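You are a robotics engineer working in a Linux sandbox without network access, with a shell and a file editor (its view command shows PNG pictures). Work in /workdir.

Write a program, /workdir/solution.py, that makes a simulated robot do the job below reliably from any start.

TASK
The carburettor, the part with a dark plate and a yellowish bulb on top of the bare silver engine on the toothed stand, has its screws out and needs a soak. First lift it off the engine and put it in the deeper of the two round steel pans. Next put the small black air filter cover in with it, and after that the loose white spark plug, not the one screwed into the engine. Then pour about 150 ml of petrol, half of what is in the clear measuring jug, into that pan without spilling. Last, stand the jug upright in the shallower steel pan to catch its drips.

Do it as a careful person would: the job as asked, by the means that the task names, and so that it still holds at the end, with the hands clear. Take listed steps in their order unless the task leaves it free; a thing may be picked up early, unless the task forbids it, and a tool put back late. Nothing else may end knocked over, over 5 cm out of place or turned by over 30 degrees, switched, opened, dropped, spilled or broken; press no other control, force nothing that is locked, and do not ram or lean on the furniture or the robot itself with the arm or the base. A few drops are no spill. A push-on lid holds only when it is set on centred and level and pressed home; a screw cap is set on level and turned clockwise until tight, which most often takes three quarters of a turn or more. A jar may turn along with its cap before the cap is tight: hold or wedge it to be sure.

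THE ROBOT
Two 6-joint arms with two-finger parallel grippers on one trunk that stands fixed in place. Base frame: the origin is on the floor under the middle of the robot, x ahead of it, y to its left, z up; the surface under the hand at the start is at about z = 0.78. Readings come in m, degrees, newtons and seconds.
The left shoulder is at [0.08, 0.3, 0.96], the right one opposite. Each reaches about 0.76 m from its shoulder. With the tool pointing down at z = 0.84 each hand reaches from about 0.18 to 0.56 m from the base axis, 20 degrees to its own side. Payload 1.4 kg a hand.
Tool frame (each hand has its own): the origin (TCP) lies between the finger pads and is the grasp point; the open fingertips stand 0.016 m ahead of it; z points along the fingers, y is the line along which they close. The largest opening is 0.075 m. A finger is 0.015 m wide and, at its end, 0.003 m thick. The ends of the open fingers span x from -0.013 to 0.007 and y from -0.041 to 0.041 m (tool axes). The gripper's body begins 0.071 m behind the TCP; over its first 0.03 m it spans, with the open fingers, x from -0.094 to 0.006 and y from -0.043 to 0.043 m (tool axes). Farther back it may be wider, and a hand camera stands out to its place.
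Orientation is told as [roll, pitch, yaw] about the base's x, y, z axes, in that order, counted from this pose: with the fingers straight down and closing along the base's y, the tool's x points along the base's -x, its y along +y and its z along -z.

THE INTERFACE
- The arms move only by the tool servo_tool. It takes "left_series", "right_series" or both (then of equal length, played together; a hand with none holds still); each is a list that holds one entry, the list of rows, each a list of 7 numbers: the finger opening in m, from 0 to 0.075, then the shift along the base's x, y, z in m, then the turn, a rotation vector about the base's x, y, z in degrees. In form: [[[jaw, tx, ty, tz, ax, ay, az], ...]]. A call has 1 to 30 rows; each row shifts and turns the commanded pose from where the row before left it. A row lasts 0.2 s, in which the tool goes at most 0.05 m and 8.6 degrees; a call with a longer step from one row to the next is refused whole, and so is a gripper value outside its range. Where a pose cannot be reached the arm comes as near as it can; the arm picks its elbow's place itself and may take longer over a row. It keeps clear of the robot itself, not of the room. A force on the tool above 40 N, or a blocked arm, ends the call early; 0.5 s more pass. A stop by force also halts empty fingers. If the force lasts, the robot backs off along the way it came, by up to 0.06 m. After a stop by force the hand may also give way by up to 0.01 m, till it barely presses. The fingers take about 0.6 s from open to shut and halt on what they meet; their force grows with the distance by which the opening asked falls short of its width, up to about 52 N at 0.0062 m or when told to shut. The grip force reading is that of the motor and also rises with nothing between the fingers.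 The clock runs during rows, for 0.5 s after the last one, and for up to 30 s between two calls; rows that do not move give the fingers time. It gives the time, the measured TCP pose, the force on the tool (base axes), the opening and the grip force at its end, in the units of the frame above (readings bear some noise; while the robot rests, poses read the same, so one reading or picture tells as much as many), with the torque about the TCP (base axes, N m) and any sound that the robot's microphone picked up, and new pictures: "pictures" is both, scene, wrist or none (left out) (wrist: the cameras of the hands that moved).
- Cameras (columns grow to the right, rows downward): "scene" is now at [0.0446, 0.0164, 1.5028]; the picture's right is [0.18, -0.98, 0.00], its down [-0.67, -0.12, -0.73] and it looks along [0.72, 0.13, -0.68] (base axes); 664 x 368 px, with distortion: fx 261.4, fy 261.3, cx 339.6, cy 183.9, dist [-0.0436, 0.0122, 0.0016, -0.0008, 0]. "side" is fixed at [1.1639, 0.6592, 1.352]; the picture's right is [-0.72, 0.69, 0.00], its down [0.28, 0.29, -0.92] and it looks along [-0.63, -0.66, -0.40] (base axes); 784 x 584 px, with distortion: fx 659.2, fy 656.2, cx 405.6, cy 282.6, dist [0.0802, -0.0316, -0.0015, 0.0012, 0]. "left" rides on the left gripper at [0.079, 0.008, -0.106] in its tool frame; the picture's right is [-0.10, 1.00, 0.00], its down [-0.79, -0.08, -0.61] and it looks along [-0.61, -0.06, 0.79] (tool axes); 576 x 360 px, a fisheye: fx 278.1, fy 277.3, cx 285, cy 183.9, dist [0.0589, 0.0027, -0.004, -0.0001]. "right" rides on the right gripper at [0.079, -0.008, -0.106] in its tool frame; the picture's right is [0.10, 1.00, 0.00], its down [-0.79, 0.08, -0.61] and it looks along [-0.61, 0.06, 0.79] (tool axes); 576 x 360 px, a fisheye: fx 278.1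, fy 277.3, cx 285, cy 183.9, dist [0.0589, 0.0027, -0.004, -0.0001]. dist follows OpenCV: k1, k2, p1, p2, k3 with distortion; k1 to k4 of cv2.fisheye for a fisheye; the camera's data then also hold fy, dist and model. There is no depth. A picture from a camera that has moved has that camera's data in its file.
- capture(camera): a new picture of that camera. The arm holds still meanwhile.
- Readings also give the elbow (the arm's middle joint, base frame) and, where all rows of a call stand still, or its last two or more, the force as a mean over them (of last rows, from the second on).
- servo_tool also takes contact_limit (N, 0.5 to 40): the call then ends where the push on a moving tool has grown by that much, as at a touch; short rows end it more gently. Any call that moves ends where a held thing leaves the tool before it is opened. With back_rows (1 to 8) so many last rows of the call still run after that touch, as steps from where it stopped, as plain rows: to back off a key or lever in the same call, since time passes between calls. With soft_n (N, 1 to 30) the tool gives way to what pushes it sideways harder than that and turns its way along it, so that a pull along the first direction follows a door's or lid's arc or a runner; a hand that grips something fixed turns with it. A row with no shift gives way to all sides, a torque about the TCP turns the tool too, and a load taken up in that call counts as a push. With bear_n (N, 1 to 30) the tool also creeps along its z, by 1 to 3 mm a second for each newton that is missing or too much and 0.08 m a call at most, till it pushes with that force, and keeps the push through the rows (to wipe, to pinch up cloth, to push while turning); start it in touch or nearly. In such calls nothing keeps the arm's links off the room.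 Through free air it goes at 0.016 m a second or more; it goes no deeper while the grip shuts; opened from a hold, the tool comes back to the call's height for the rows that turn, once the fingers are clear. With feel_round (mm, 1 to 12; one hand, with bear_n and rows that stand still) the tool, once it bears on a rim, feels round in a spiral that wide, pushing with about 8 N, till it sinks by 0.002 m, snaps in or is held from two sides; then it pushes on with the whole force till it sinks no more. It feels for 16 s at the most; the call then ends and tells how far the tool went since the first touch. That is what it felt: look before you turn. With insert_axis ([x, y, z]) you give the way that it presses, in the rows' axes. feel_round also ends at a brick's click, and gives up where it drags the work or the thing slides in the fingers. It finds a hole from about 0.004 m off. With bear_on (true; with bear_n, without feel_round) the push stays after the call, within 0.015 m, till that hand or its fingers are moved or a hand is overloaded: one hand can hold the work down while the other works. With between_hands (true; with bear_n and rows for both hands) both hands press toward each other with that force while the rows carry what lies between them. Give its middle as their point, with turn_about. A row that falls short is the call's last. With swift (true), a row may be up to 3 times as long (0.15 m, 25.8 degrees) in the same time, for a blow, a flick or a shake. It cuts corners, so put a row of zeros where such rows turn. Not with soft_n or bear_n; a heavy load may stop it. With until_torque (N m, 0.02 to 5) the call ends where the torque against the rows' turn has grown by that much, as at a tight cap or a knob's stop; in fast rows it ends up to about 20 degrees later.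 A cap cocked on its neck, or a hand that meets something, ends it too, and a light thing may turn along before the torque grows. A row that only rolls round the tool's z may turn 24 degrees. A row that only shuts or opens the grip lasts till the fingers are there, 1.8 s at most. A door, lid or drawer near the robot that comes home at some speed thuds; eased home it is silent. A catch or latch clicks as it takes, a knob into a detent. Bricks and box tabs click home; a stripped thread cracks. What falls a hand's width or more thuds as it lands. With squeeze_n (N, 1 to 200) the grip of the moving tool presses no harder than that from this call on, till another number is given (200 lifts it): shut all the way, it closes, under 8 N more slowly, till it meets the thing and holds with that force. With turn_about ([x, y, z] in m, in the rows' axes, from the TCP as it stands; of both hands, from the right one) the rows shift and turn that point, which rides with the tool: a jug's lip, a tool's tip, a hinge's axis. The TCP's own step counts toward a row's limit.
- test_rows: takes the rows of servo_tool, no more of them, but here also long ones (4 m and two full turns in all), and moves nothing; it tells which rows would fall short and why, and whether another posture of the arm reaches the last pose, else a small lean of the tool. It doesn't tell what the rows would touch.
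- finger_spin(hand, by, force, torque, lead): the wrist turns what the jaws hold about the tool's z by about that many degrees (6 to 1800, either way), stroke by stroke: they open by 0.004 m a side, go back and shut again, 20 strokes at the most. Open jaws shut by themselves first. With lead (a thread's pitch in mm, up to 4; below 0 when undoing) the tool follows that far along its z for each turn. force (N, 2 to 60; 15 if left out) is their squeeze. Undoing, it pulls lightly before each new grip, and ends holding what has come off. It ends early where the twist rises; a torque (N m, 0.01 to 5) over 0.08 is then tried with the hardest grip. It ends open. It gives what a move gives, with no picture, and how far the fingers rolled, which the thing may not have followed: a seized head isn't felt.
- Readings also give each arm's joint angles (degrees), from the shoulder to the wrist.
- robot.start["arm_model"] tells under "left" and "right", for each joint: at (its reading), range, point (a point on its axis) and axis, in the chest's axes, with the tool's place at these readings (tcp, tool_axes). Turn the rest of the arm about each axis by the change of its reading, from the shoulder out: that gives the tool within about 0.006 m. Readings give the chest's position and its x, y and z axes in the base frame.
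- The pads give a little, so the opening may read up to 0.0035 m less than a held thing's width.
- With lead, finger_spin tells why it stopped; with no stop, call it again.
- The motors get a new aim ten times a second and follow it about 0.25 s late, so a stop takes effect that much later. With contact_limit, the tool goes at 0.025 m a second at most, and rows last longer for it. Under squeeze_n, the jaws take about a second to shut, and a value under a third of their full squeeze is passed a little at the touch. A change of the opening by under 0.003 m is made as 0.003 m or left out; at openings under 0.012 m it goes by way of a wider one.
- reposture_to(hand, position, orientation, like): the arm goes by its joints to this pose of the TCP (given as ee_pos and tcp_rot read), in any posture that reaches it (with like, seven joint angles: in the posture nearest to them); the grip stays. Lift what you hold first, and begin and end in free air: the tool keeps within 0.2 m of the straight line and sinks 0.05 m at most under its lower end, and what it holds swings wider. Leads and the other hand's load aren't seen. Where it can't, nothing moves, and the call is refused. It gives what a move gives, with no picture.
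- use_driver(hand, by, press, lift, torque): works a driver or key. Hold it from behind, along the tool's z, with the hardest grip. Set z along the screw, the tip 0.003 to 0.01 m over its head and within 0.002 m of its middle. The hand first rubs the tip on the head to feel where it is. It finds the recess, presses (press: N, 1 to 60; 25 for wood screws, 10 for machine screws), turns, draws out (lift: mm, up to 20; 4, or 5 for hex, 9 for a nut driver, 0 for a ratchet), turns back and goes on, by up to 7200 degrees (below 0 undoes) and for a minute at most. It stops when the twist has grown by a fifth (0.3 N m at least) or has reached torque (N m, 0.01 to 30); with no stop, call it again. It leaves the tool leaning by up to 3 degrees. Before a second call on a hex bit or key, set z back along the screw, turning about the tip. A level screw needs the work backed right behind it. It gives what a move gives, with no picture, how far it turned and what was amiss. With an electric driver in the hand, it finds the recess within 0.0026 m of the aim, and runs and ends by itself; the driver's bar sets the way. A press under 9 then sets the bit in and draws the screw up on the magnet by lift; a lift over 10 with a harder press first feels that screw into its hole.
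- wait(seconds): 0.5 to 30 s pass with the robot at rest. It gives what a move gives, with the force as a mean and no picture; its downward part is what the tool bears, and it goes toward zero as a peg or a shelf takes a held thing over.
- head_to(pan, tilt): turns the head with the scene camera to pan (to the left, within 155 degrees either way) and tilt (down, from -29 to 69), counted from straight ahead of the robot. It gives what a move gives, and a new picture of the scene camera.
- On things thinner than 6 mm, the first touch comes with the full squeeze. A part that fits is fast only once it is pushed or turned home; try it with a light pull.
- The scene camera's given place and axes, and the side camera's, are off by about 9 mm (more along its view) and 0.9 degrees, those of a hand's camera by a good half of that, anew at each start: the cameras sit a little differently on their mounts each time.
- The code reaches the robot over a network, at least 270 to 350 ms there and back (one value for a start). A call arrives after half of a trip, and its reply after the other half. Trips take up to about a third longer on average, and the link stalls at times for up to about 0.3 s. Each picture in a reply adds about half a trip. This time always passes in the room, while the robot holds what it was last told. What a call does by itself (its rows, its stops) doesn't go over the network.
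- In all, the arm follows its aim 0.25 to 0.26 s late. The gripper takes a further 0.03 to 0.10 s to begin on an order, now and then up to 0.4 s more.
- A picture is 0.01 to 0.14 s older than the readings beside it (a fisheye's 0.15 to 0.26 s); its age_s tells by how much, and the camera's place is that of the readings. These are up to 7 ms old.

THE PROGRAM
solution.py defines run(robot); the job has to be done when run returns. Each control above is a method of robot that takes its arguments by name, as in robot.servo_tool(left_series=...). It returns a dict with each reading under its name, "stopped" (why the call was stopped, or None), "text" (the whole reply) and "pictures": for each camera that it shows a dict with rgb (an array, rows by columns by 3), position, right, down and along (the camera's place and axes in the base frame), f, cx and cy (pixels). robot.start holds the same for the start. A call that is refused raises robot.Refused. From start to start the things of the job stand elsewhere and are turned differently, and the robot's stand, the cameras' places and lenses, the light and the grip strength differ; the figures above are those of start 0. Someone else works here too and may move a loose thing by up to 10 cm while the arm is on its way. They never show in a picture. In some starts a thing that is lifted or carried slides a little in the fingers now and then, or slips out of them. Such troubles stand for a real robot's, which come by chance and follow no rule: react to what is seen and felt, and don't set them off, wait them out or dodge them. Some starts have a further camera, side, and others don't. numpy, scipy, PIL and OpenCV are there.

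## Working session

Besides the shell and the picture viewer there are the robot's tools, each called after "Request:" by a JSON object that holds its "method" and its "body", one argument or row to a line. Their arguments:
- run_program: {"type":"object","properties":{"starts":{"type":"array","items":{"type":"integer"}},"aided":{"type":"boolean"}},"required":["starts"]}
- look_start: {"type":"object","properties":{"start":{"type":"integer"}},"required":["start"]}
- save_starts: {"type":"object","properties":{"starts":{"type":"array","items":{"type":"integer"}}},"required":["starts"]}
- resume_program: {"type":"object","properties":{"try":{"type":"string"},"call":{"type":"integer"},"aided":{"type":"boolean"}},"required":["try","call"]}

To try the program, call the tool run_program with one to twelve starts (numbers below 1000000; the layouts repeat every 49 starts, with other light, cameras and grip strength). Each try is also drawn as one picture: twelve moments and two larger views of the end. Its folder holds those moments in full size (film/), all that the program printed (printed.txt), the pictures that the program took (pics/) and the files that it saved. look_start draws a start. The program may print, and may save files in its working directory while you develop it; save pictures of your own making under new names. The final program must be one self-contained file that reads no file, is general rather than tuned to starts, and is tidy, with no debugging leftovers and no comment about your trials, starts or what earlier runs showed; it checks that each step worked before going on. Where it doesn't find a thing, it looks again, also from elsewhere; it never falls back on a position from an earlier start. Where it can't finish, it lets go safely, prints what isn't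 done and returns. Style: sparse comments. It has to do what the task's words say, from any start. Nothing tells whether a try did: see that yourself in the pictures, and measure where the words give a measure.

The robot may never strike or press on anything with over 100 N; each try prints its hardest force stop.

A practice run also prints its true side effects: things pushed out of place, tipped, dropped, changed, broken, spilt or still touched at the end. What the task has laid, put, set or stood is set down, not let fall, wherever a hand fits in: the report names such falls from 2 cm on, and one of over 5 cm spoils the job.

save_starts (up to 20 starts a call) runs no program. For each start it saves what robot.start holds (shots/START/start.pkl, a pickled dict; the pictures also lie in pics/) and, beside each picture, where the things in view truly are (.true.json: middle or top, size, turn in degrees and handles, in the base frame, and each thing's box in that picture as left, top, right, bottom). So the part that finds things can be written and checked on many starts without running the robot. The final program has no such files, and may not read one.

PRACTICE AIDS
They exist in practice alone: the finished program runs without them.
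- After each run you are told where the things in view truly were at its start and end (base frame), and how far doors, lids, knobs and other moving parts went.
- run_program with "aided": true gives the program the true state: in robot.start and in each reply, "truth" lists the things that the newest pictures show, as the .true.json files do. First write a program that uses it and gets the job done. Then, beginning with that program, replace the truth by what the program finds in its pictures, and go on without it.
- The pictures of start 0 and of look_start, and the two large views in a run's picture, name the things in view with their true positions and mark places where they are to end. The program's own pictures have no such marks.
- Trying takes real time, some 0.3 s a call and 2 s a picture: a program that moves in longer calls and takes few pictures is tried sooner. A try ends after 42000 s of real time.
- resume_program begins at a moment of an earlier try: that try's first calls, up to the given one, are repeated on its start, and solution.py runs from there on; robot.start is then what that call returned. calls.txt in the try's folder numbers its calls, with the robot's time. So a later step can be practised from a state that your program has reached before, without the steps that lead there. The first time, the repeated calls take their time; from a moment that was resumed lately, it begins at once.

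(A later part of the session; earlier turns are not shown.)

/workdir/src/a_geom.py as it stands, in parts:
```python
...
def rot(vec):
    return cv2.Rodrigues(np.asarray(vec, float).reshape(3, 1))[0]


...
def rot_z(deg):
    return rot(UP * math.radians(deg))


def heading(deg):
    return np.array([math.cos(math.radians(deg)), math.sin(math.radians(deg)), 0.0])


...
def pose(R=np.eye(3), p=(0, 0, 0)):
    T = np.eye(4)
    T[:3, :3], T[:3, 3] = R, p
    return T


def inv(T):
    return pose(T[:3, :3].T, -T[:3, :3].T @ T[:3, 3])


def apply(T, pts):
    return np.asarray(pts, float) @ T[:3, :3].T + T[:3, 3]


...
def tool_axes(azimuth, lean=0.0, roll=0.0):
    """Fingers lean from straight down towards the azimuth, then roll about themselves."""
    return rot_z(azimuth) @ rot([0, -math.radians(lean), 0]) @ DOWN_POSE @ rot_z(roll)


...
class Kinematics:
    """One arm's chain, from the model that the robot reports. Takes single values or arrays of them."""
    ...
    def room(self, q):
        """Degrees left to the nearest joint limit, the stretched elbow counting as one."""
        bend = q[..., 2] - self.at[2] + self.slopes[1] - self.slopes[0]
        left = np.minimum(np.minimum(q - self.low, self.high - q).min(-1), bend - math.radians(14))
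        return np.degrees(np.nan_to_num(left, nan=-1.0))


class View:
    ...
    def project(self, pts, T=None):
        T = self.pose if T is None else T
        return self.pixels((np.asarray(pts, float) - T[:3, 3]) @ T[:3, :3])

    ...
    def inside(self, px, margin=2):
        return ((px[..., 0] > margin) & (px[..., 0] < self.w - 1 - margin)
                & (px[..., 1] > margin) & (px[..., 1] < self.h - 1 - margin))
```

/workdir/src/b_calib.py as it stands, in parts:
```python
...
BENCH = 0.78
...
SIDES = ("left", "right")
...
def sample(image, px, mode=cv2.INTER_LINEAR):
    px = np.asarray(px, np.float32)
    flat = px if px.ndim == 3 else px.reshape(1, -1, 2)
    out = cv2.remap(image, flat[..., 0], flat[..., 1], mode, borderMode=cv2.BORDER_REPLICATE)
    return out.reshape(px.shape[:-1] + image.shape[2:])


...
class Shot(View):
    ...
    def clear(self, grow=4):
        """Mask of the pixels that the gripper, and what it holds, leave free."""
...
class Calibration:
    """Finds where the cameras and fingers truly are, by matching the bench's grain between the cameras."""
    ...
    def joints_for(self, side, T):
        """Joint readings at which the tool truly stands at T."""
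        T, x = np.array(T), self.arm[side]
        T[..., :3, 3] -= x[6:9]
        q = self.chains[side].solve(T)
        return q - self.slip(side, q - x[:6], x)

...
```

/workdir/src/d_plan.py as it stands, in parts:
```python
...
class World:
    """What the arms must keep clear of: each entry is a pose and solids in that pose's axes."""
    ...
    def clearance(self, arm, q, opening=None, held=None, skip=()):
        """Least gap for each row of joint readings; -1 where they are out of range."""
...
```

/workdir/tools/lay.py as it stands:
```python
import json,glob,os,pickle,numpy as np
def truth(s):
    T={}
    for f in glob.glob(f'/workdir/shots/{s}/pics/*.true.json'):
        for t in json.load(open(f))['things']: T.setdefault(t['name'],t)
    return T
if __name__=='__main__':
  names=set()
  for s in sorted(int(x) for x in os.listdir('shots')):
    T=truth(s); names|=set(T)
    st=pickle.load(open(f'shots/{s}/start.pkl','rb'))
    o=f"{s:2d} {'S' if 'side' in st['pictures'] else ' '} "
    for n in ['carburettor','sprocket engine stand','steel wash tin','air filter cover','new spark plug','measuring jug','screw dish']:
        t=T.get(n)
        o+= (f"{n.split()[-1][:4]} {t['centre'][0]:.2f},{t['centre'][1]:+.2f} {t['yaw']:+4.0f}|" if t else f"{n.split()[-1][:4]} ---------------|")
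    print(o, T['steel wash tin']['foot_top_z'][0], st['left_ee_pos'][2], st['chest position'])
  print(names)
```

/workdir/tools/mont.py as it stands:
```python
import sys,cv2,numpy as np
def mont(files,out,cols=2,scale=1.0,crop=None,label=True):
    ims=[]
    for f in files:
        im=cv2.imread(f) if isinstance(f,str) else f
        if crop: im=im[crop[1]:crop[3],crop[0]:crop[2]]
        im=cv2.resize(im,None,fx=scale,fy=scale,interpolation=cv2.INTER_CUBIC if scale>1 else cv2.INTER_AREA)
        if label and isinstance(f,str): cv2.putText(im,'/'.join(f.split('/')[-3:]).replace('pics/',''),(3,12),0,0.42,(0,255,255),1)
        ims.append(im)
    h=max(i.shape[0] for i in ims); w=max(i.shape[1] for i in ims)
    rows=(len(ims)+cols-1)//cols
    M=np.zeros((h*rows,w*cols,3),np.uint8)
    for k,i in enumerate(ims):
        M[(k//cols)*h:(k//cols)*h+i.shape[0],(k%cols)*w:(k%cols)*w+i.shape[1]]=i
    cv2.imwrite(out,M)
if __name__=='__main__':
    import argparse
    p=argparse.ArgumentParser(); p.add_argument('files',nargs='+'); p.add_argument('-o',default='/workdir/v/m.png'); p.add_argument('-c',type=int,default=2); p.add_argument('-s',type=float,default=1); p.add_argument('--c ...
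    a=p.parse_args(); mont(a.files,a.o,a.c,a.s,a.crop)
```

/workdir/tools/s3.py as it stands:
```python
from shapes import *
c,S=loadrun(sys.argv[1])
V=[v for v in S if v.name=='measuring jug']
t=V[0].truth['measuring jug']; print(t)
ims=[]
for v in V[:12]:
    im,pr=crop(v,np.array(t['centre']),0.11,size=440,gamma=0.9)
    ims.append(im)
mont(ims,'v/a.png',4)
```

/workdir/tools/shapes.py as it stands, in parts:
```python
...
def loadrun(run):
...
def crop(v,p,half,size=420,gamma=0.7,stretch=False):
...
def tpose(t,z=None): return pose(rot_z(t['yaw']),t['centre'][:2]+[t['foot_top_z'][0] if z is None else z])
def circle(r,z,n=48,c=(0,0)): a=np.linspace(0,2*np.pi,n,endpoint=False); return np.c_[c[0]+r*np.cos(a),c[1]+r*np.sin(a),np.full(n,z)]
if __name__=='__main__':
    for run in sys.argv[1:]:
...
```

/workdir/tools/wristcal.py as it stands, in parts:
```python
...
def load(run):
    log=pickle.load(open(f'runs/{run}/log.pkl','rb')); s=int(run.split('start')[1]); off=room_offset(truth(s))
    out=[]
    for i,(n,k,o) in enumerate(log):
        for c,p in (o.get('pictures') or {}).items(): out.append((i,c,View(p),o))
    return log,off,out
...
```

View /workdir/v/a.png

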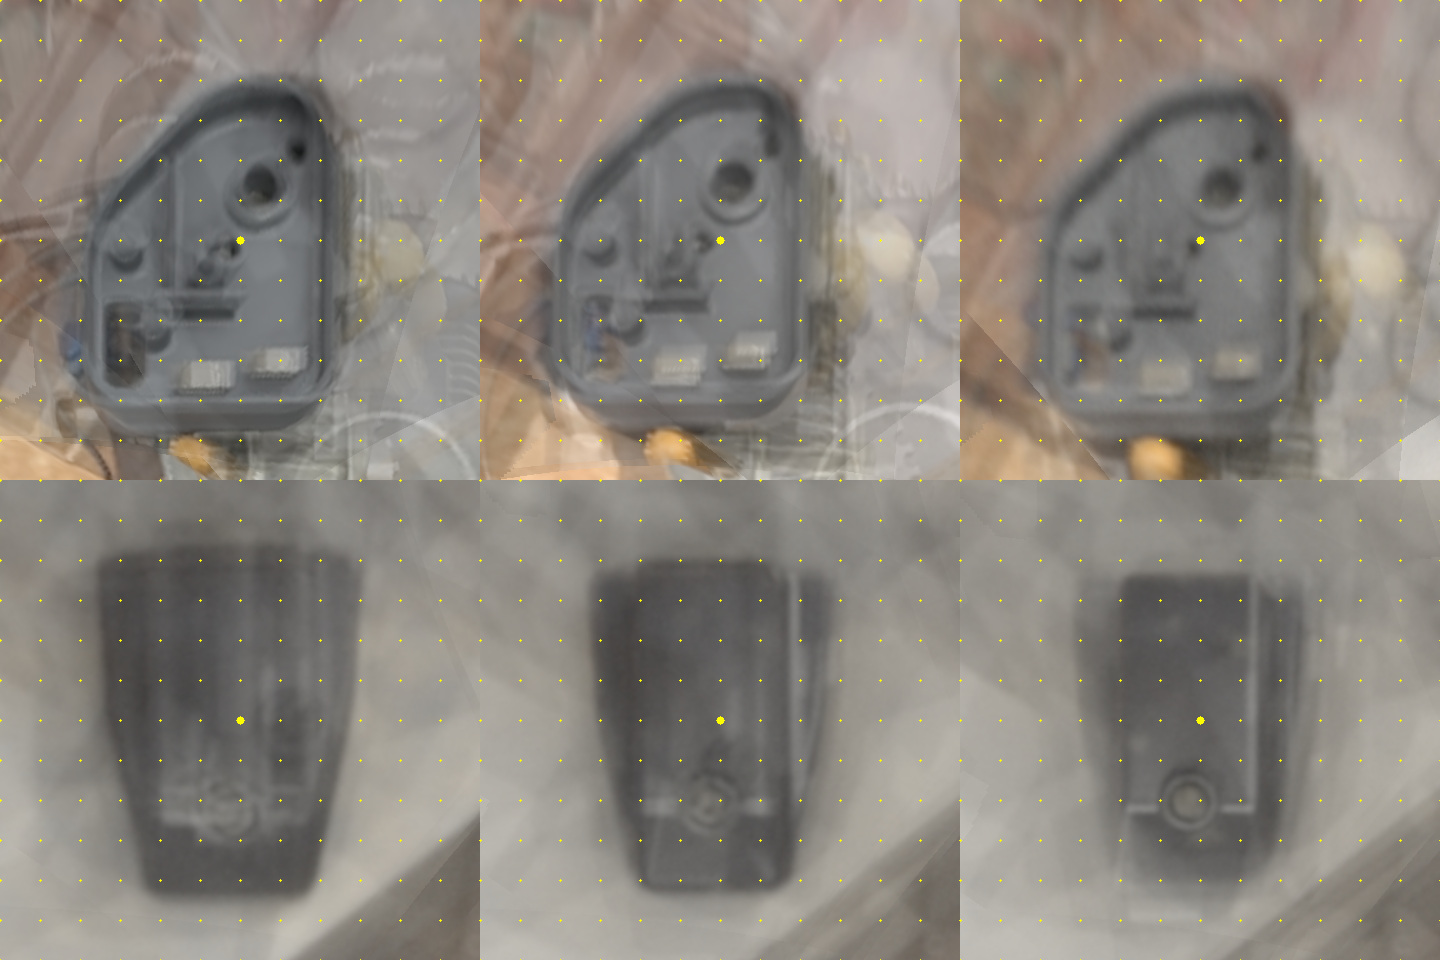

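```bash
cd /workdir && echo $PYTHONPATH; python3 tools/s3.py 006_start30; head -c 1500 tools/dev.py
```

```text
{'name': 'measuring jug', 'centre': [0.466, -0.3, 0.852], 'size': [0.173, 0.12, 0.145], 'yaw': 89.0, 'tilt': 0, 'foot_top_z': [0.78, 0.925], 'handles': [[0.468, -0.22, 0.86]]}
import sys,os,pickle,json,glob
sys.path.insert(0,'/workdir/src'); sys.path.insert(0,'/workdir/tools')
from a_geom import *
from mont import mont
from lay import truth
np.set_printoptions(precision=4,suppress=True,linewidth=170)
Z=0.78
X0,X1,Y0,Y1=0.33,1.75,-1.3,0.95     # room frame = base frame of start 0
def room_offset(T):
    c=T['sprocket engine stand']['centre'] if 'sprocket engine stand' in T else None
    return np.array([round((0.557-c[0])/0.05)*0.05,round((0.165-c[1])/0.05)*0.05,0])
def grid(res):
    xs=np.arange(X1,X0,-res); ys=np.arange(Y1,Y0,-res)
    return np.stack(list(np.meshgrid(xs,ys,indexing='ij'))+[np.full((len(xs),len(ys)),Z)],-1)
def ortho(v,G,off=0,mask=None):
    P=G-off
    px=v.project(P).astype(np.float32)
    im=cv2.remap(v.rgb,px[...,0],px[...,1],cv2.INTER_CUBIC)
    loc=(P-v.eye)@v.pose[:3,:3]
    ok=v.inside(px)&(loc[...,2]>0.3*np.linalg.norm(loc,axis=-1))
    if mask is not None: ok&=cv2.remap(mask.astype(np.uint8),px[...,0],px[...,1],cv2.INTER_NEAREST)>0
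    return im,ok
def feat(im,ok,s0=1.0,s1=5):
    L=np.log(im.astype(np.float32)+12); w=ok.astype(np.float32)
    F=np.dstack([L.mean(2),1.5*(L[...,0]-L[...,2])])
    b=lambda a,s: cv2.GaussianBlur(a*w[...,None],(0,0),s)/np.maximum(cv2.GaussianBlur(w,(0,0),s),1e-3)[...,None]
    D=(b(F,s0)-b(F,s1))*w[...,None]
    e=np.sqrt(cv2.GaussianBlur((D**2).sum(2),(0,0),s1))+0.01
    return (D/e[...,None]).astype(np.float32)
def match(F,ok,M,mok,half,search,step,thr=0.45):
    out=[]
    H,W=ok.shape;
```

View /workdir/v/a.png

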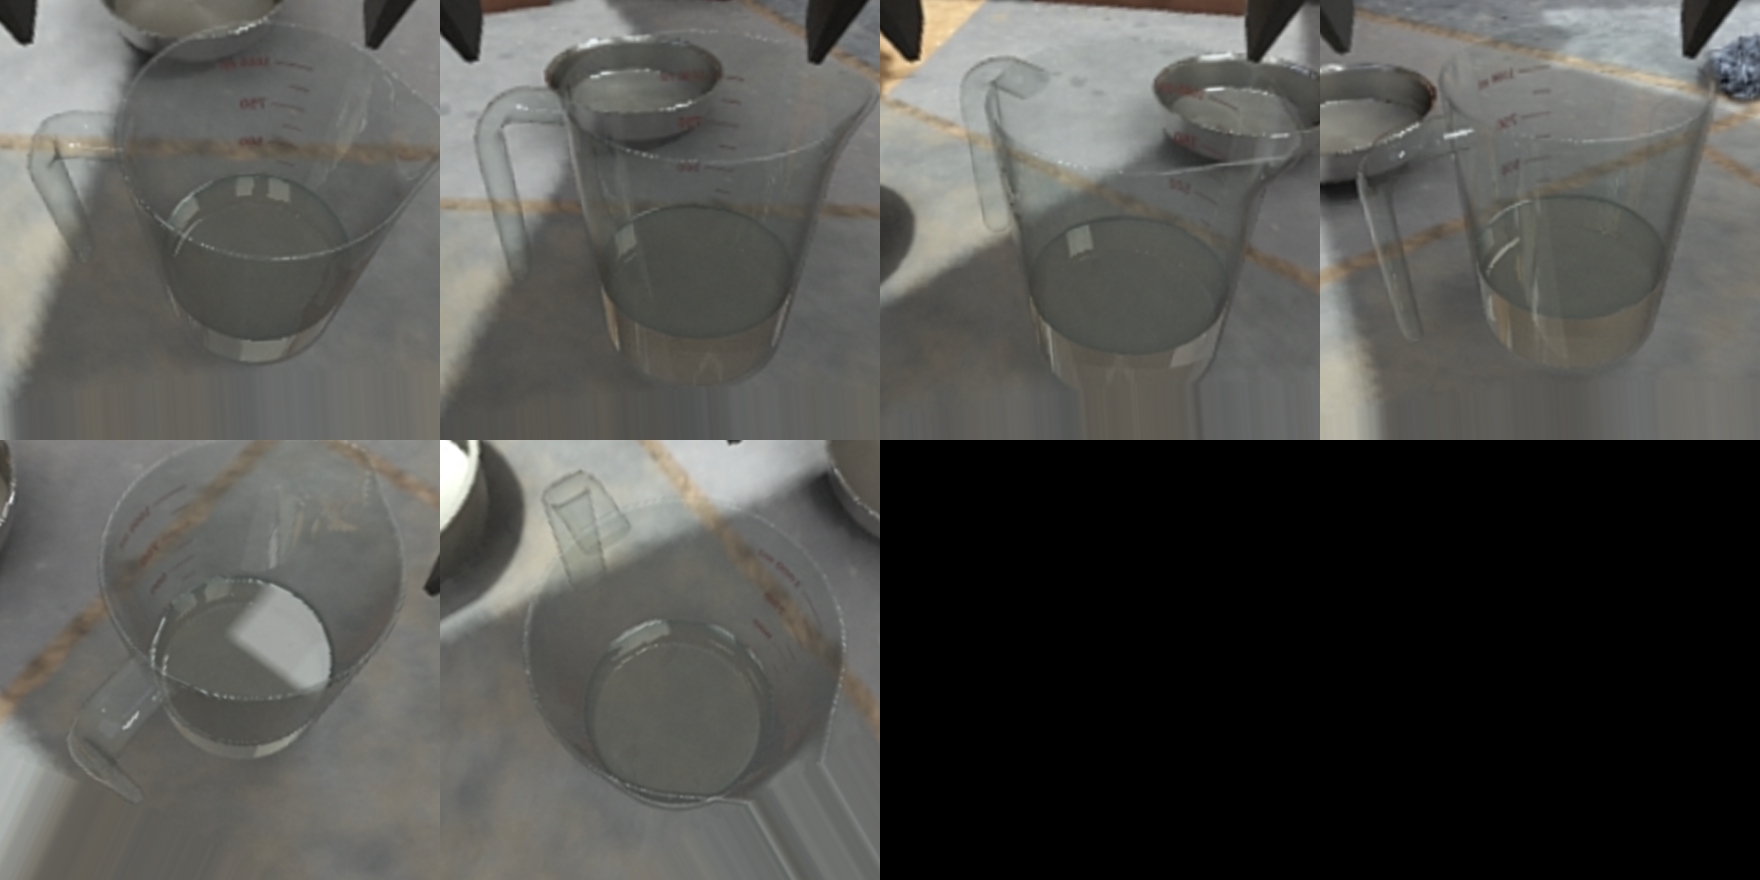

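```bash
cd /workdir && cat > tools/s4.py <<'E'
from shapes import *
import warnings; warnings.simplefilter('ignore')
def edge_img(v):
    g=np.log(v.rgb.astype(np.float32)+12).mean(2)
    return np.abs(cv2.GaussianBlur(g,(0,0),0.7)-cv2.GaussianBlur(g,(0,0),1.6)).clip(0,0.03)
def plane(V,name,fn,u0,u1,w0,w1,k=3500,edges=True,step=0.01):
    U,W=np.meshgrid(np.arange(u0,u1,1/k),np.arange(w1,w0,-1/k)); ims=[]
    for v in V:
        px=v.project(apply(tpose(v.truth[name],0.78),fn(U,W)))
        im=sample(np.dstack([edge_img(v)/0.02*255]*3) if edges else v.rgb,px,cv2.INTER_CUBIC).astype(float)
        im[~v.inside(px)|(sample(v.clear(),px,cv2.INTER_NEAREST)==0)]=np.nan; ims.append(im)
    im=np.nan_to_num(np.nanmean(ims,0)).clip(0,255).astype(np.uint8)[...,::-1].copy()
    for a in np.arange(np.ceil(u0/step)*step,u1,step):
        for b in np.arange(np.ceil(w0/step)*step,w1,step):
            big=abs(a/0.05-round(a/0.05))<1e-6 and abs(b/0.05-round(b/0.05))<1e-6
            cv2.circle(im,(int(round((a-u0)*k)),int(round((w1-b)*k))),3 if big else 1,(0,0,255) if abs(a)+abs(b)<1e-6 else (0,255,255),-1)
    return im
if __name__=='__main__':
  ims=[]
  for run in sys.argv[1:]:
    c,S=loadrun(run); V=[v for v in S if v.name=='measuring jug']; print(len(V),V[0].truth['measuring jug'])
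    ims.append(plane(V,'measuring jug',lambda U,W:np.dstack([U,W,0*U+0.144]),-0.1,0.1,-0.075,0.075))
    ims.append(plane(V,'measuring jug',lambda U,W:np.dstack([U,0*U,W]),-0.1,0.1,-0.0,0.15))
  mont(ims,'v/a.png',2)
E
python3 tools/s4.py 006_start30 006_start9 006_start1
```

```text
6 {'name': 'measuring jug', 'centre': [0.466, -0.3, 0.852], 'size': [0.173, 0.12, 0.145], 'yaw': 89.0, 'tilt': 0, 'foot_top_z': [0.78, 0.925], 'handles': [[0.468, -0.22, 0.86]]}
6 {'name': 'measuring jug', 'centre': [0.516, -0.391, 0.852], 'size': [0.173, 0.12, 0.145], 'yaw': 116.0, 'tilt': 0, 'foot_top_z': [0.78, 0.925], 'handles': [[0.481, -0.318, 0.86]]}
6 {'name': 'measuring jug', 'centre': [0.501, -0.484, 0.852], 'size': [0.173, 0.12, 0.145], 'yaw': -32.0, 'tilt': 0, 'foot_top_z': [0.78, 0.925], 'handles': [[0.57, -0.526, 0.86]]}
```

View /workdir/v/a.png

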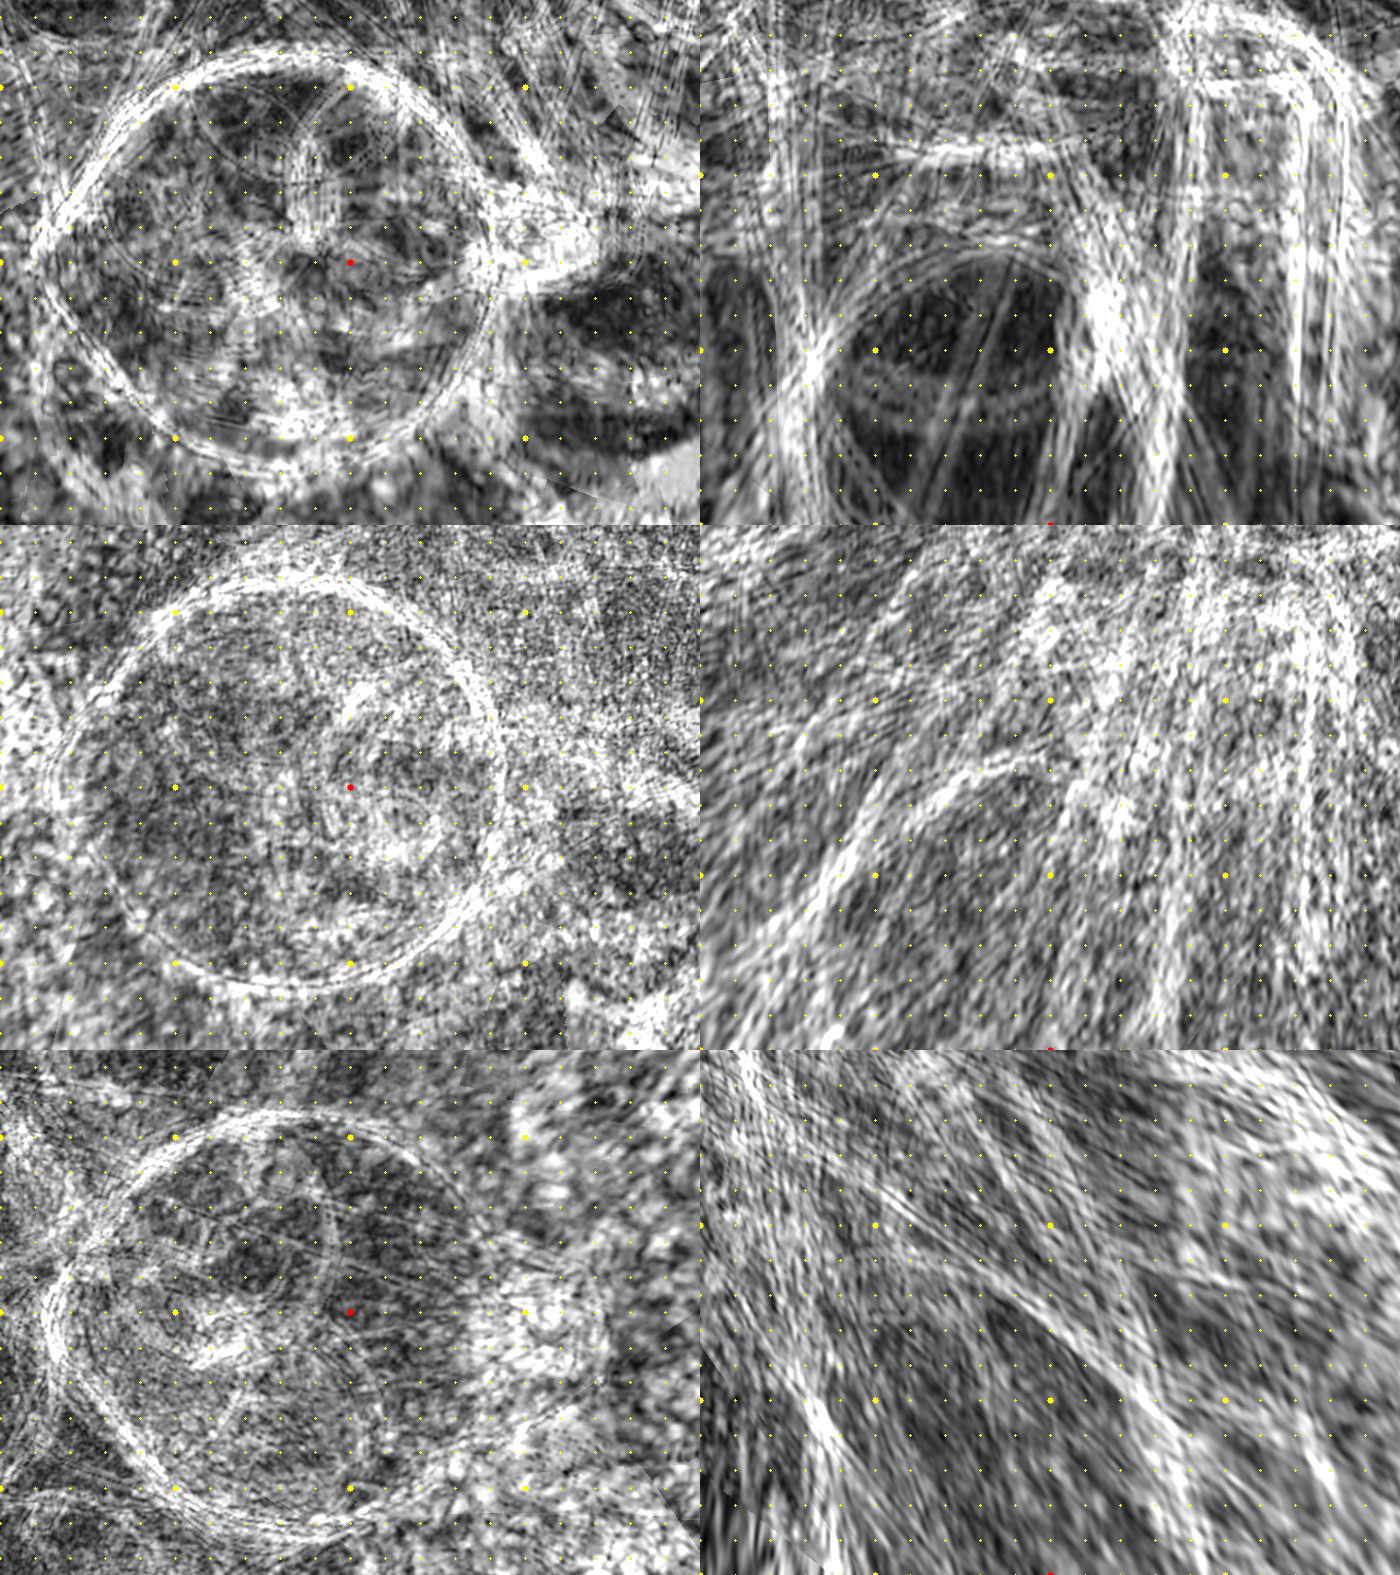

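```bash
cd /workdir && cat > tools/s3.py <<'E'
from shapes import *
ims=[]
for run in ('006_start9','006_start1'):
  c,S=loadrun(run)
  V=[v for v in S if v.name=='measuring jug']
  t=V[0].truth['measuring jug']
  for v in V[:4]:
    im,pr=crop(v,np.array(t['centre']),0.11,size=400,gamma=0.9)
    ims.append(im)
for run,n,k in (('006_start1','steel wash tin',1),('006_start30','steel wash tin',1),('006_start1','screw dish',2)):
  c,S=loadrun(run)
  V=[v for v in S if v.name==n]; t=V[0].truth[n]; print(t,len(V))
  for v in V[-k:]: ims.append(crop(v,np.array(t['centre']),0.11,size=400,gamma=0.9)[0])
mont(ims,'v/a.png',4)
E
python3 tools/s3.py
```

```text
{'name': 'steel wash tin', 'centre': [0.325, -0.183, 0.809], 'size': [0.166, 0.162, 0.059], 'yaw': -19.0, 'tilt': 0, 'foot_top_z': [0.78, 0.839]} 3
{'name': 'steel wash tin', 'centre': [0.384, -0.079, 0.809], 'size': [0.166, 0.162, 0.059], 'yaw': -83.0, 'tilt': 0, 'foot_top_z': [0.78, 0.839]} 3
{'name': 'screw dish', 'centre': [0.71, -0.244, 0.801], 'size': [0.15, 0.146, 0.042], 'yaw': 180.0, 'tilt': 0, 'foot_top_z': [0.78, 0.822]} 2
```

View /workdir/v/a.png

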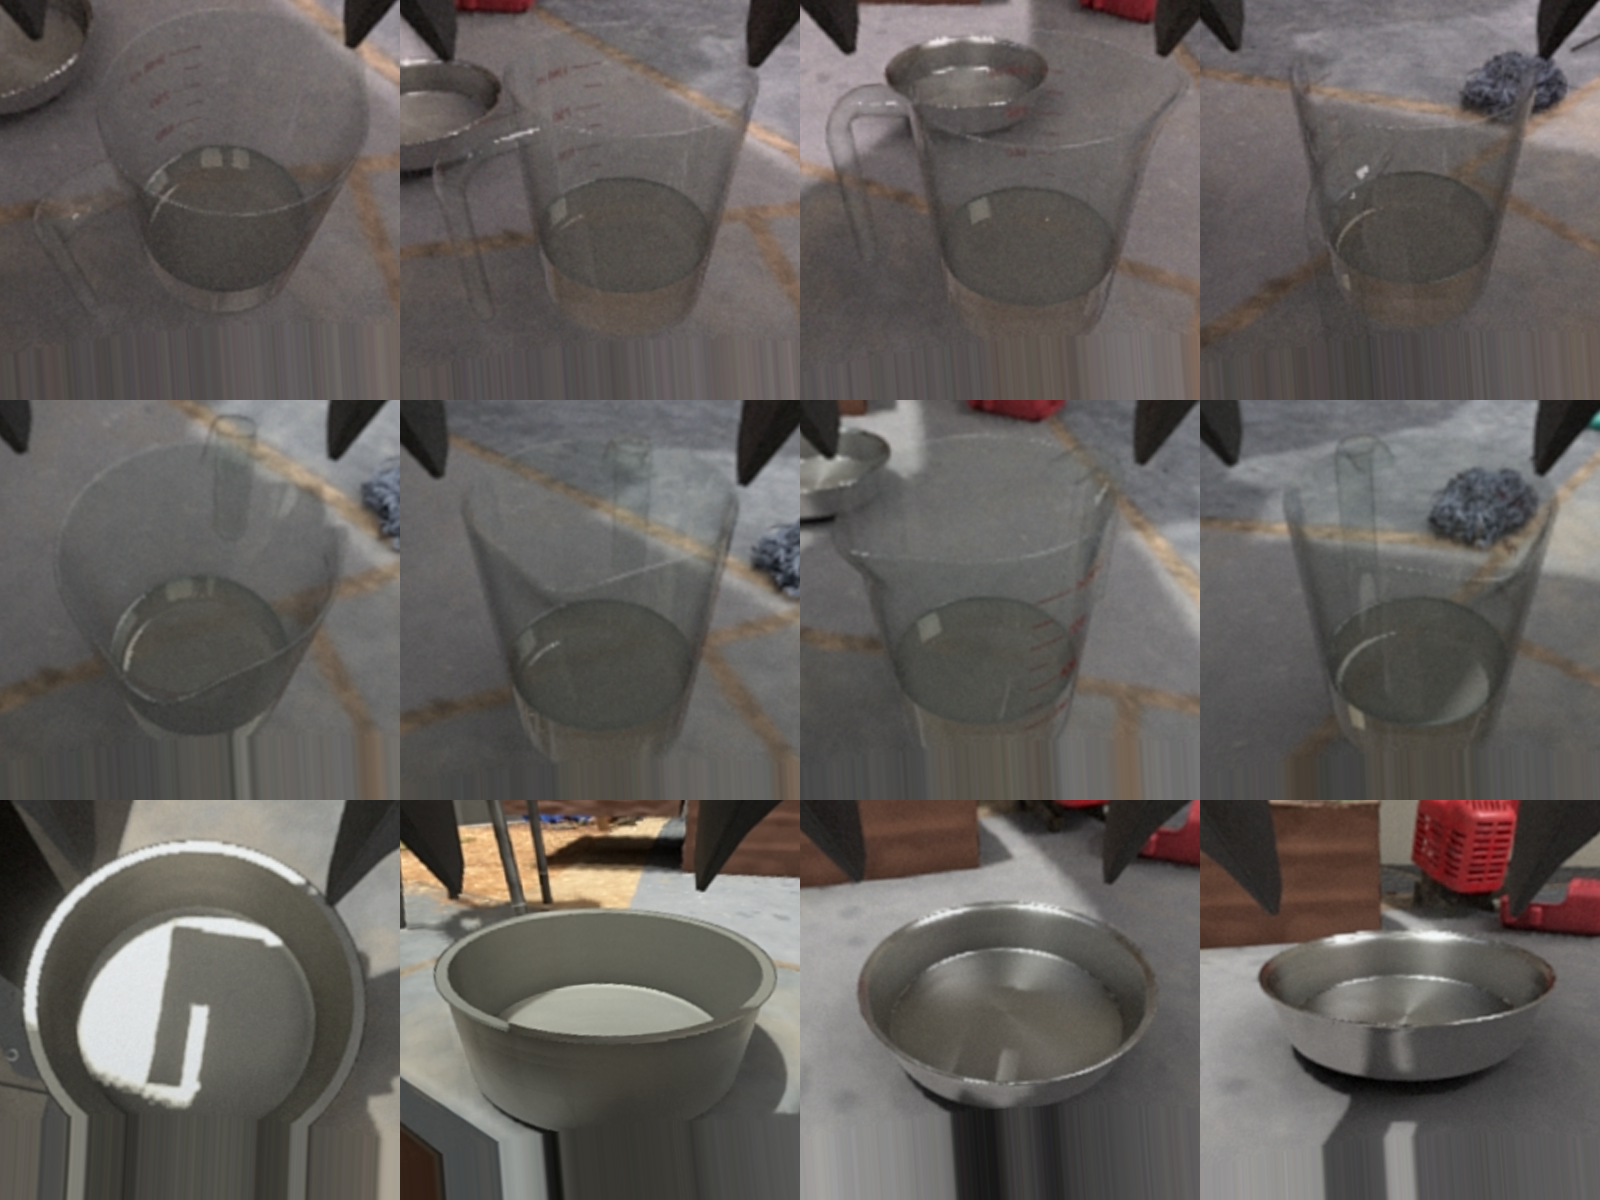

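```bash
cd /workdir && cat > tools/s5.py <<'E'
from shapes import *
import warnings; warnings.simplefilter('ignore')
def grads(v):
    g=np.log(v.rgb.astype(np.float32)+12).mean(2); g=cv2.GaussianBlur(g,(0,0),0.7)
    return np.dstack([cv2.Sobel(g,cv2.CV_32F,1,0)/8,cv2.Sobel(g,cv2.CV_32F,0,1)/8])
def prof(V,name,off,r0,r1,z0,z1,k=6000):
    R,Zz=np.meshgrid(np.arange(r0,r1,1/k*2),np.arange(z1,z0,-1/k*2)); acc=np.zeros(R.shape); n=np.zeros(R.shape)
    for v in V:
        G=grads(v); T=tpose(v.truth[name],0.78); m=v.clear()
        for a in np.linspace(0,2*np.pi,60,endpoint=False):
            P=lambda a: v.project(apply(T,np.dstack([off+R*np.cos(a),R*np.sin(a),Zz])))
            px=P(a); t=P(a+0.01)-px; t/=np.linalg.norm(t,axis=-1,keepdims=True); g=sample(G,px)
            ok=v.inside(px)&(sample(m,px,cv2.INTER_NEAREST)>0)
            acc+=ok*np.minimum(np.abs(g[...,0]*t[...,1]-g[...,1]*t[...,0]),0.06); n+=ok
    im=acc/np.maximum(n,1); im=(255*(im-im.min())/(im.max()-im.min())).astype(np.uint8); im=cv2.cvtColor(cv2.resize(im,None,fx=2,fy=2),cv2.COLOR_GRAY2BGR)
    for a in np.arange(r0,r1,0.005):
        for b in np.arange(z0,z1,0.005):
            big=abs(a/0.01-round(a/0.01))<1e-6 and abs(b/0.01-round(b/0.01))<1e-6
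            cv2.circle(im,(int(round((a-r0)*k)),int(round((z1-b)*k))),2 if big else 0,(0,255,255),-1)
    return im
ims=[]
for run in('006_start1','006_start9','006_start30'):
    c,S=loadrun(run); ims.append(prof([v for v in S if v.name=='steel wash tin'],'steel wash tin',0,0.05,0.09,-0.01,0.07))
c,S=loadrun('006_start1'); ims.append(prof([v for v in S if v.name=='screw dish'],'screw dish',0,0.04,0.08,-0.01,0.07))
for run in('006_start1','006_start9','006_start30'):
    c,S=loadrun(run); ims.append(prof([v for v in S if v.name=='measuring jug'],'measuring jug',-0.017,0.03,0.07,-0.01,0.07))
mont(ims,'v/a.png',7)
E
python3 tools/s5.py
```

```text
(no output)
```

View /workdir/v/a.png

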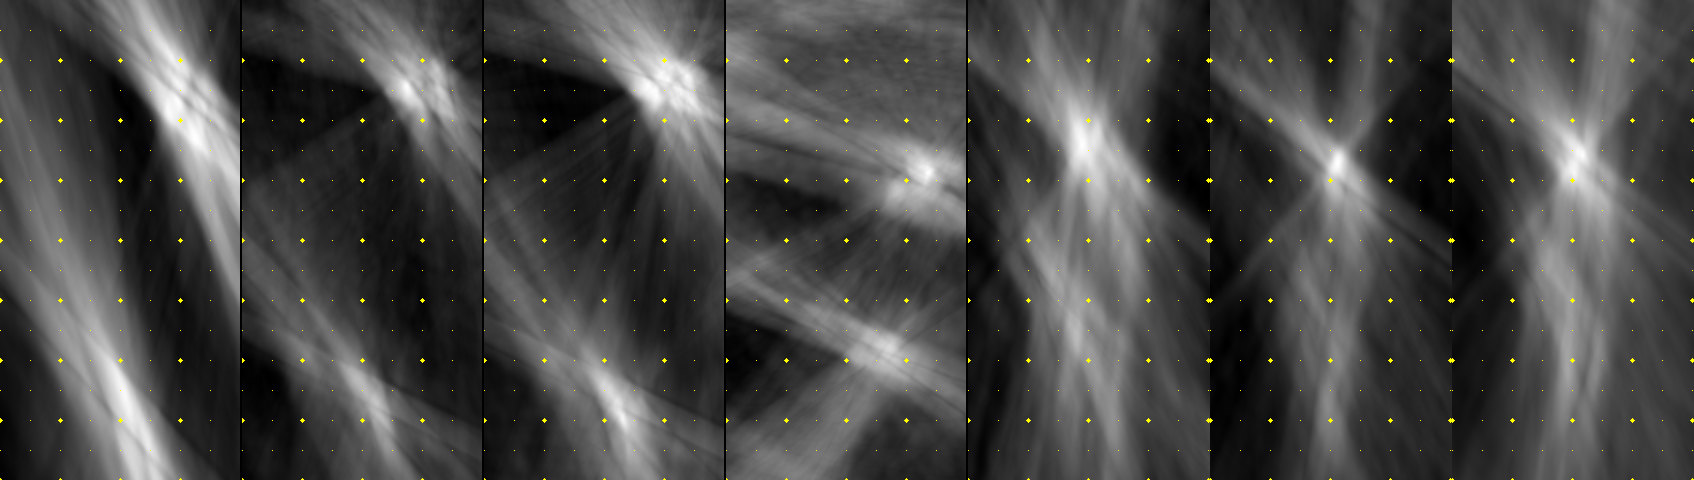

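```bash
cd /workdir
cat > tools/fake.py <<'E'
from shapes import *
_st=pickle.load(open('runs/006_start1/log.pkl','rb'))[0][2]
CH={h:Kinematics(_st['arm_model'][h],pose(np.array(_st['chest axes']).T,_st['chest position'])) for h in SIDES}
class FakeArm: pass
def fake(h,jaw=0.075,c=None):
    c=c or Calibration(CH,None)
    a=FakeArm(); a.cal=c; a.side=h; a.chain=c.chains[h]; a.jaw=jaw; a.foot=a.chain.points[0]; a.held=None; a.q=a.chain.at; return a
STARTS=sorted(int(x) for x in os.listdir('shots'))
def aided_world(TRUTH):
    w=World(); P=lambda n,z=None: pose(rot_z(TRUTH[n]['yaw']),TRUTH[n]['centre'][:2]+[BENCH])
    w.things['engine']=(P('carburettor'),[('box',(-0.062,-0.105,0.14),(0.07,0.075,0.27)),('box',(-0.04,-0.055,0.25),(0.05,0.055,0.29)),('box',(0,0,0.17),(0.03,0.11,0.205)),('drum',0.12,(0,0.145)),('box',(-0.15,-0.04,0.15),(-0.05,0.08,0.25))])
    w.things['tin']=(P('steel wash tin'),[('wall',(0.0735,0.003),(0.080,0.055),0.004)])
    w.things['dish']=(P('screw dish'),[('wall',(0.067,0.003),(0.073,0.040),0.002)])
    return w
E
cat > tools/f1.py <<'E'
from fake import *
a=fake('right',0.02)
print(np.degrees(a.chain.low),np.degrees(a.chain.high),a.chain.lengths,a.chain.wrist,a.chain.points)
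T=truth(0)
for n,t in T.items(): print(n,t['centre'],t['size'],t['yaw'],t['foot_top_z'])
SP=np.array([-0.0695,0,0.145])
ang=np.linspace(0,2*np.pi,12,endpoint=False)
JP=np.vstack([np.c_[r*np.cos(ang),r*np.sin(ang),0*ang+z] for r,z in((0.047,0),(0.051,0.04),(0.055,0.09),(0.06,0.145))]+[[SP,[0.1,0,0.025]]])
def tilt(tin,az,th):
    R=rot_z(az+180)@rot([0,-np.radians(th),0]); 
    h=max(0.1, 0.165*np.cos(np.radians(th))+0.02)
    return pose(R,np.r_[tin[:2],BENCH+h]-heading(az)*0.025-R@SP)
for name,gaz in(('A',180),('B+',90),('B-',-90)):
  for L in(45,55,65,75,85):
    G=pose(tool_axes(gaz,L),[0.095,0,0.11]); held=apply(inv(G),JP); res=[]
    for s in STARTS:
        T=truth(s); w=aided_world(T); tin=np.array(T['steel wash tin']['centre']); dish=np.array(T['screw dish']['centre'])
        best=-99;bz=0
        for az in range(-180,180,10):
            q=a.cal.joints_for('right',np.array([tilt(tin,az,th)@G for th in(0,20,40,55,65,72,80)]))
            r=a.chain.room(q).min()
            if r>best and r>0 and w.clearance(a,q,held=held).min()>0.008: best=r;bz=az
        bd=-99
        for az in range(-180,180,10):
            q=a.cal.joints_for('right',np.array([pose(rot_z(az),np.r_[dish[:2],BENCH+z])@G for z in(0.012,0.06)]))
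            r=a.chain.room(q).min()
            if r>bd and r>0 and w.clearance(a,q).min()>0.008: bd=r
        res.append((best,bd,bz))
    res=np.array(res); print(name,L,'pour',np.sort(res[:,0])[[0,1,3,8,19]].round(),'dish',np.sort(res[:,1])[[0,1,3,8,19]].round(),'az',np.percentile(res[:,2],[10,50,90]))
E
python3 tools/f1.py
```

```text
[-148.  -88.    2.  -88.    2. -118.] [173. 118. 175.  88. 178. 118.] [0.264  0.2522 0.0741] [-0.044  -0.0001 -0.1662] [[ 0.0599 -0.3001  0.9191]
 [ 0.0799 -0.3     0.96  ]
 [ 0.1982 -0.2994  1.196 ]
 [ 0.4405 -0.2981  1.1261]
 [ 0.4414 -0.2982  1.052 ]
 [ 0.4418 -0.2984  1.0168]]
carburettor [0.562, 0.174, 1.049] [0.069, 0.089, 0.037] -125.0 [1.031, 1.068]
steel wash tin [0.472, -0.097, 0.809] [0.166, 0.162, 0.059] 101.0 [0.78, 0.839]
air filter cover [0.556, 0.428, 0.793] [0.064, 0.082, 0.027] 12.0 [0.78, 0.807]
new spark plug [0.4, 0.284, 0.789] [0.019, 0.022, 0.047] -90.0 [0.78, 0.799]
measuring jug [0.541, -0.415, 0.852] [0.173, 0.12, 0.145] -93.0 [0.78, 0.925]
screw dish [0.785, -0.272, 0.801] [0.15, 0.146, 0.042] -14.0 [0.78, 0.822]Traceback (most recent call last):
  File "/workdir/tools/f1.py", line 5, in <module>
    for n,t in T.items(): print(n,t['centre'],t['size'],t['yaw'],t['foot_top_z'])
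                                              ~^^^^^^^^
KeyError: 'size'
```

```bash
cd /workdir && sed -i "s/^for n,t in T.items(): print.*$//; s/^print(np.degrees(a.chain.low).*//" tools/f1.py && time python3 tools/f1.py
```

```text
A 45 pour [-99. -99. -99. -99. -99.] dish [-99. -99.  25.  36.  51.] az [0. 0. 0.]
A 55 pour [-99. -99. -99. -99. -99.] dish [-99.  32.  47.  54.  63.] az [0. 0. 0.]
A 65 pour [-99. -99. -99. -99. -99.] dish [29. 48. 51. 56. 63.] az [0. 0. 0.]
A 75 pour [-99. -99. -99. -99. -99.] dish [42. 43. 44. 45. 50.] az [0. 0. 0.]
A 85 pour [-99. -99. -99. -99. -99.] dish [25. 26. 27. 30. 34.] az [0. 0. 0.]
B+ 45 pour [-99. -99. -99. -99. -99.] dish [-99. -99. -99. -99.  20.] az [0. 0. 0.]
B+ 55 pour [-99. -99. -99. -99. -99.] dish [-99. -99.   7.  23.  42.] az [0. 0. 0.]
B+ 65 pour [-99. -99. -99. -99. -99.] dish [-99.  10.  33.  43.  57.] az [0. 0. 0.]
B+ 75 pour [-99. -99. -99. -99. -99.] dish [-99.  32.  47.  53.  56.] az [0. 0. 0.]
B+ 85 pour [-99. -99. -99. -99. -99.] dish [13. 39. 40. 42. 46.] az [0. 0. 0.]
B- 45 pour [-99. -99. -99. -99. -99.] dish [-99. -99. -99. -99.  20.] az [0. 0. 0.]
B- 55 pour [-99. -99. -99. -99. -99.] dish [-99. -99.   8.  23.  42.] az [0. 0. 0.]
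B- 65 pour [-99. -99. -99. -99. -99.] dish [-99.  11.  33.  42.  57.] az [0. 0. 0.]
B- 75 pour [-99. -99. -99. -99. -99.] dish [-99.  32.  38.  49.  55.] az [0. 0. 0.]
B- 85 pour [-99. -99. -99. -99. -99.] dish [-99.  22.  37.  42.  46.] az [0. 0. 0.]
real	0m23.464s
user	0m22.965s
sys	0m0.129s
```

```bash
cd /workdir && sed -i "s/h=max(0.1, 0.165\*np.cos(np.radians(th))+0.02)/h=max(0.1, 0.14*np.cos(np.radians(th))**1.3+0.075)/" tools/f1.py && time python3 tools/f1.py
```

```text
A 45 pour [-99. -99. -99. -99. -99.] dish [-99. -99.  25.  36.  51.] az [0. 0. 0.]
A 55 pour [-99. -99. -99. -99. -99.] dish [-99.  32.  47.  54.  63.] az [0. 0. 0.]
A 65 pour [-99. -99. -99. -99. -99.] dish [29. 48. 51. 56. 63.] az [0. 0. 0.]
A 75 pour [-99. -99. -99. -99. -99.] dish [42. 43. 44. 45. 50.] az [0. 0. 0.]
A 85 pour [-99. -99. -99. -99. -99.] dish [25. 26. 27. 30. 34.] az [ 0.  0. 50.]
B+ 45 pour [21. 21. 26. 33. 37.] dish [-99. -99. -99. -99.  20.] az [110. 120. 130.]
B+ 55 pour [18. 18. 24. 30. 34.] dish [-99. -99.   7.  23.  42.] az [100. 110. 120.]
B+ 65 pour [19. 19. 24. 28. 30.] dish [-99.  10.  33.  43.  57.] az [100. 150. 170.]
B+ 75 pour [15. 15. 18. 25. 27.] dish [-99.  32.  47.  53.  56.] az [130. 150. 152.]
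B+ 85 pour [10. 10. 15. 22. 26.] dish [13. 39. 40. 42. 46.] az [130. 140. 150.]
B- 45 pour [ 7. 13. 20. 28. 35.] dish [-99. -99. -99. -99.  20.] az [-70. -70. -58.]
B- 55 pour [15. 18. 20. 28. 33.] dish [-99. -99.   8.  23.  42.] az [-60. -60. -50.]
B- 65 pour [15. 17. 20. 24. 29.] dish [-99.  11.  33.  42.  57.] az [-60. -50. -40.]
B- 75 pour [10. 11. 16. 19. 25.] dish [-99.  32.  38.  49.  55.] az [-92. -70. -50.]
B- 85 pour [10. 12. 12. 17. 24.] dish [-99.  22.  37.  42.  46.] az [-92. -70. -58.]
real	0m22.048s
user	0m21.571s
sys	0m0.176s
```

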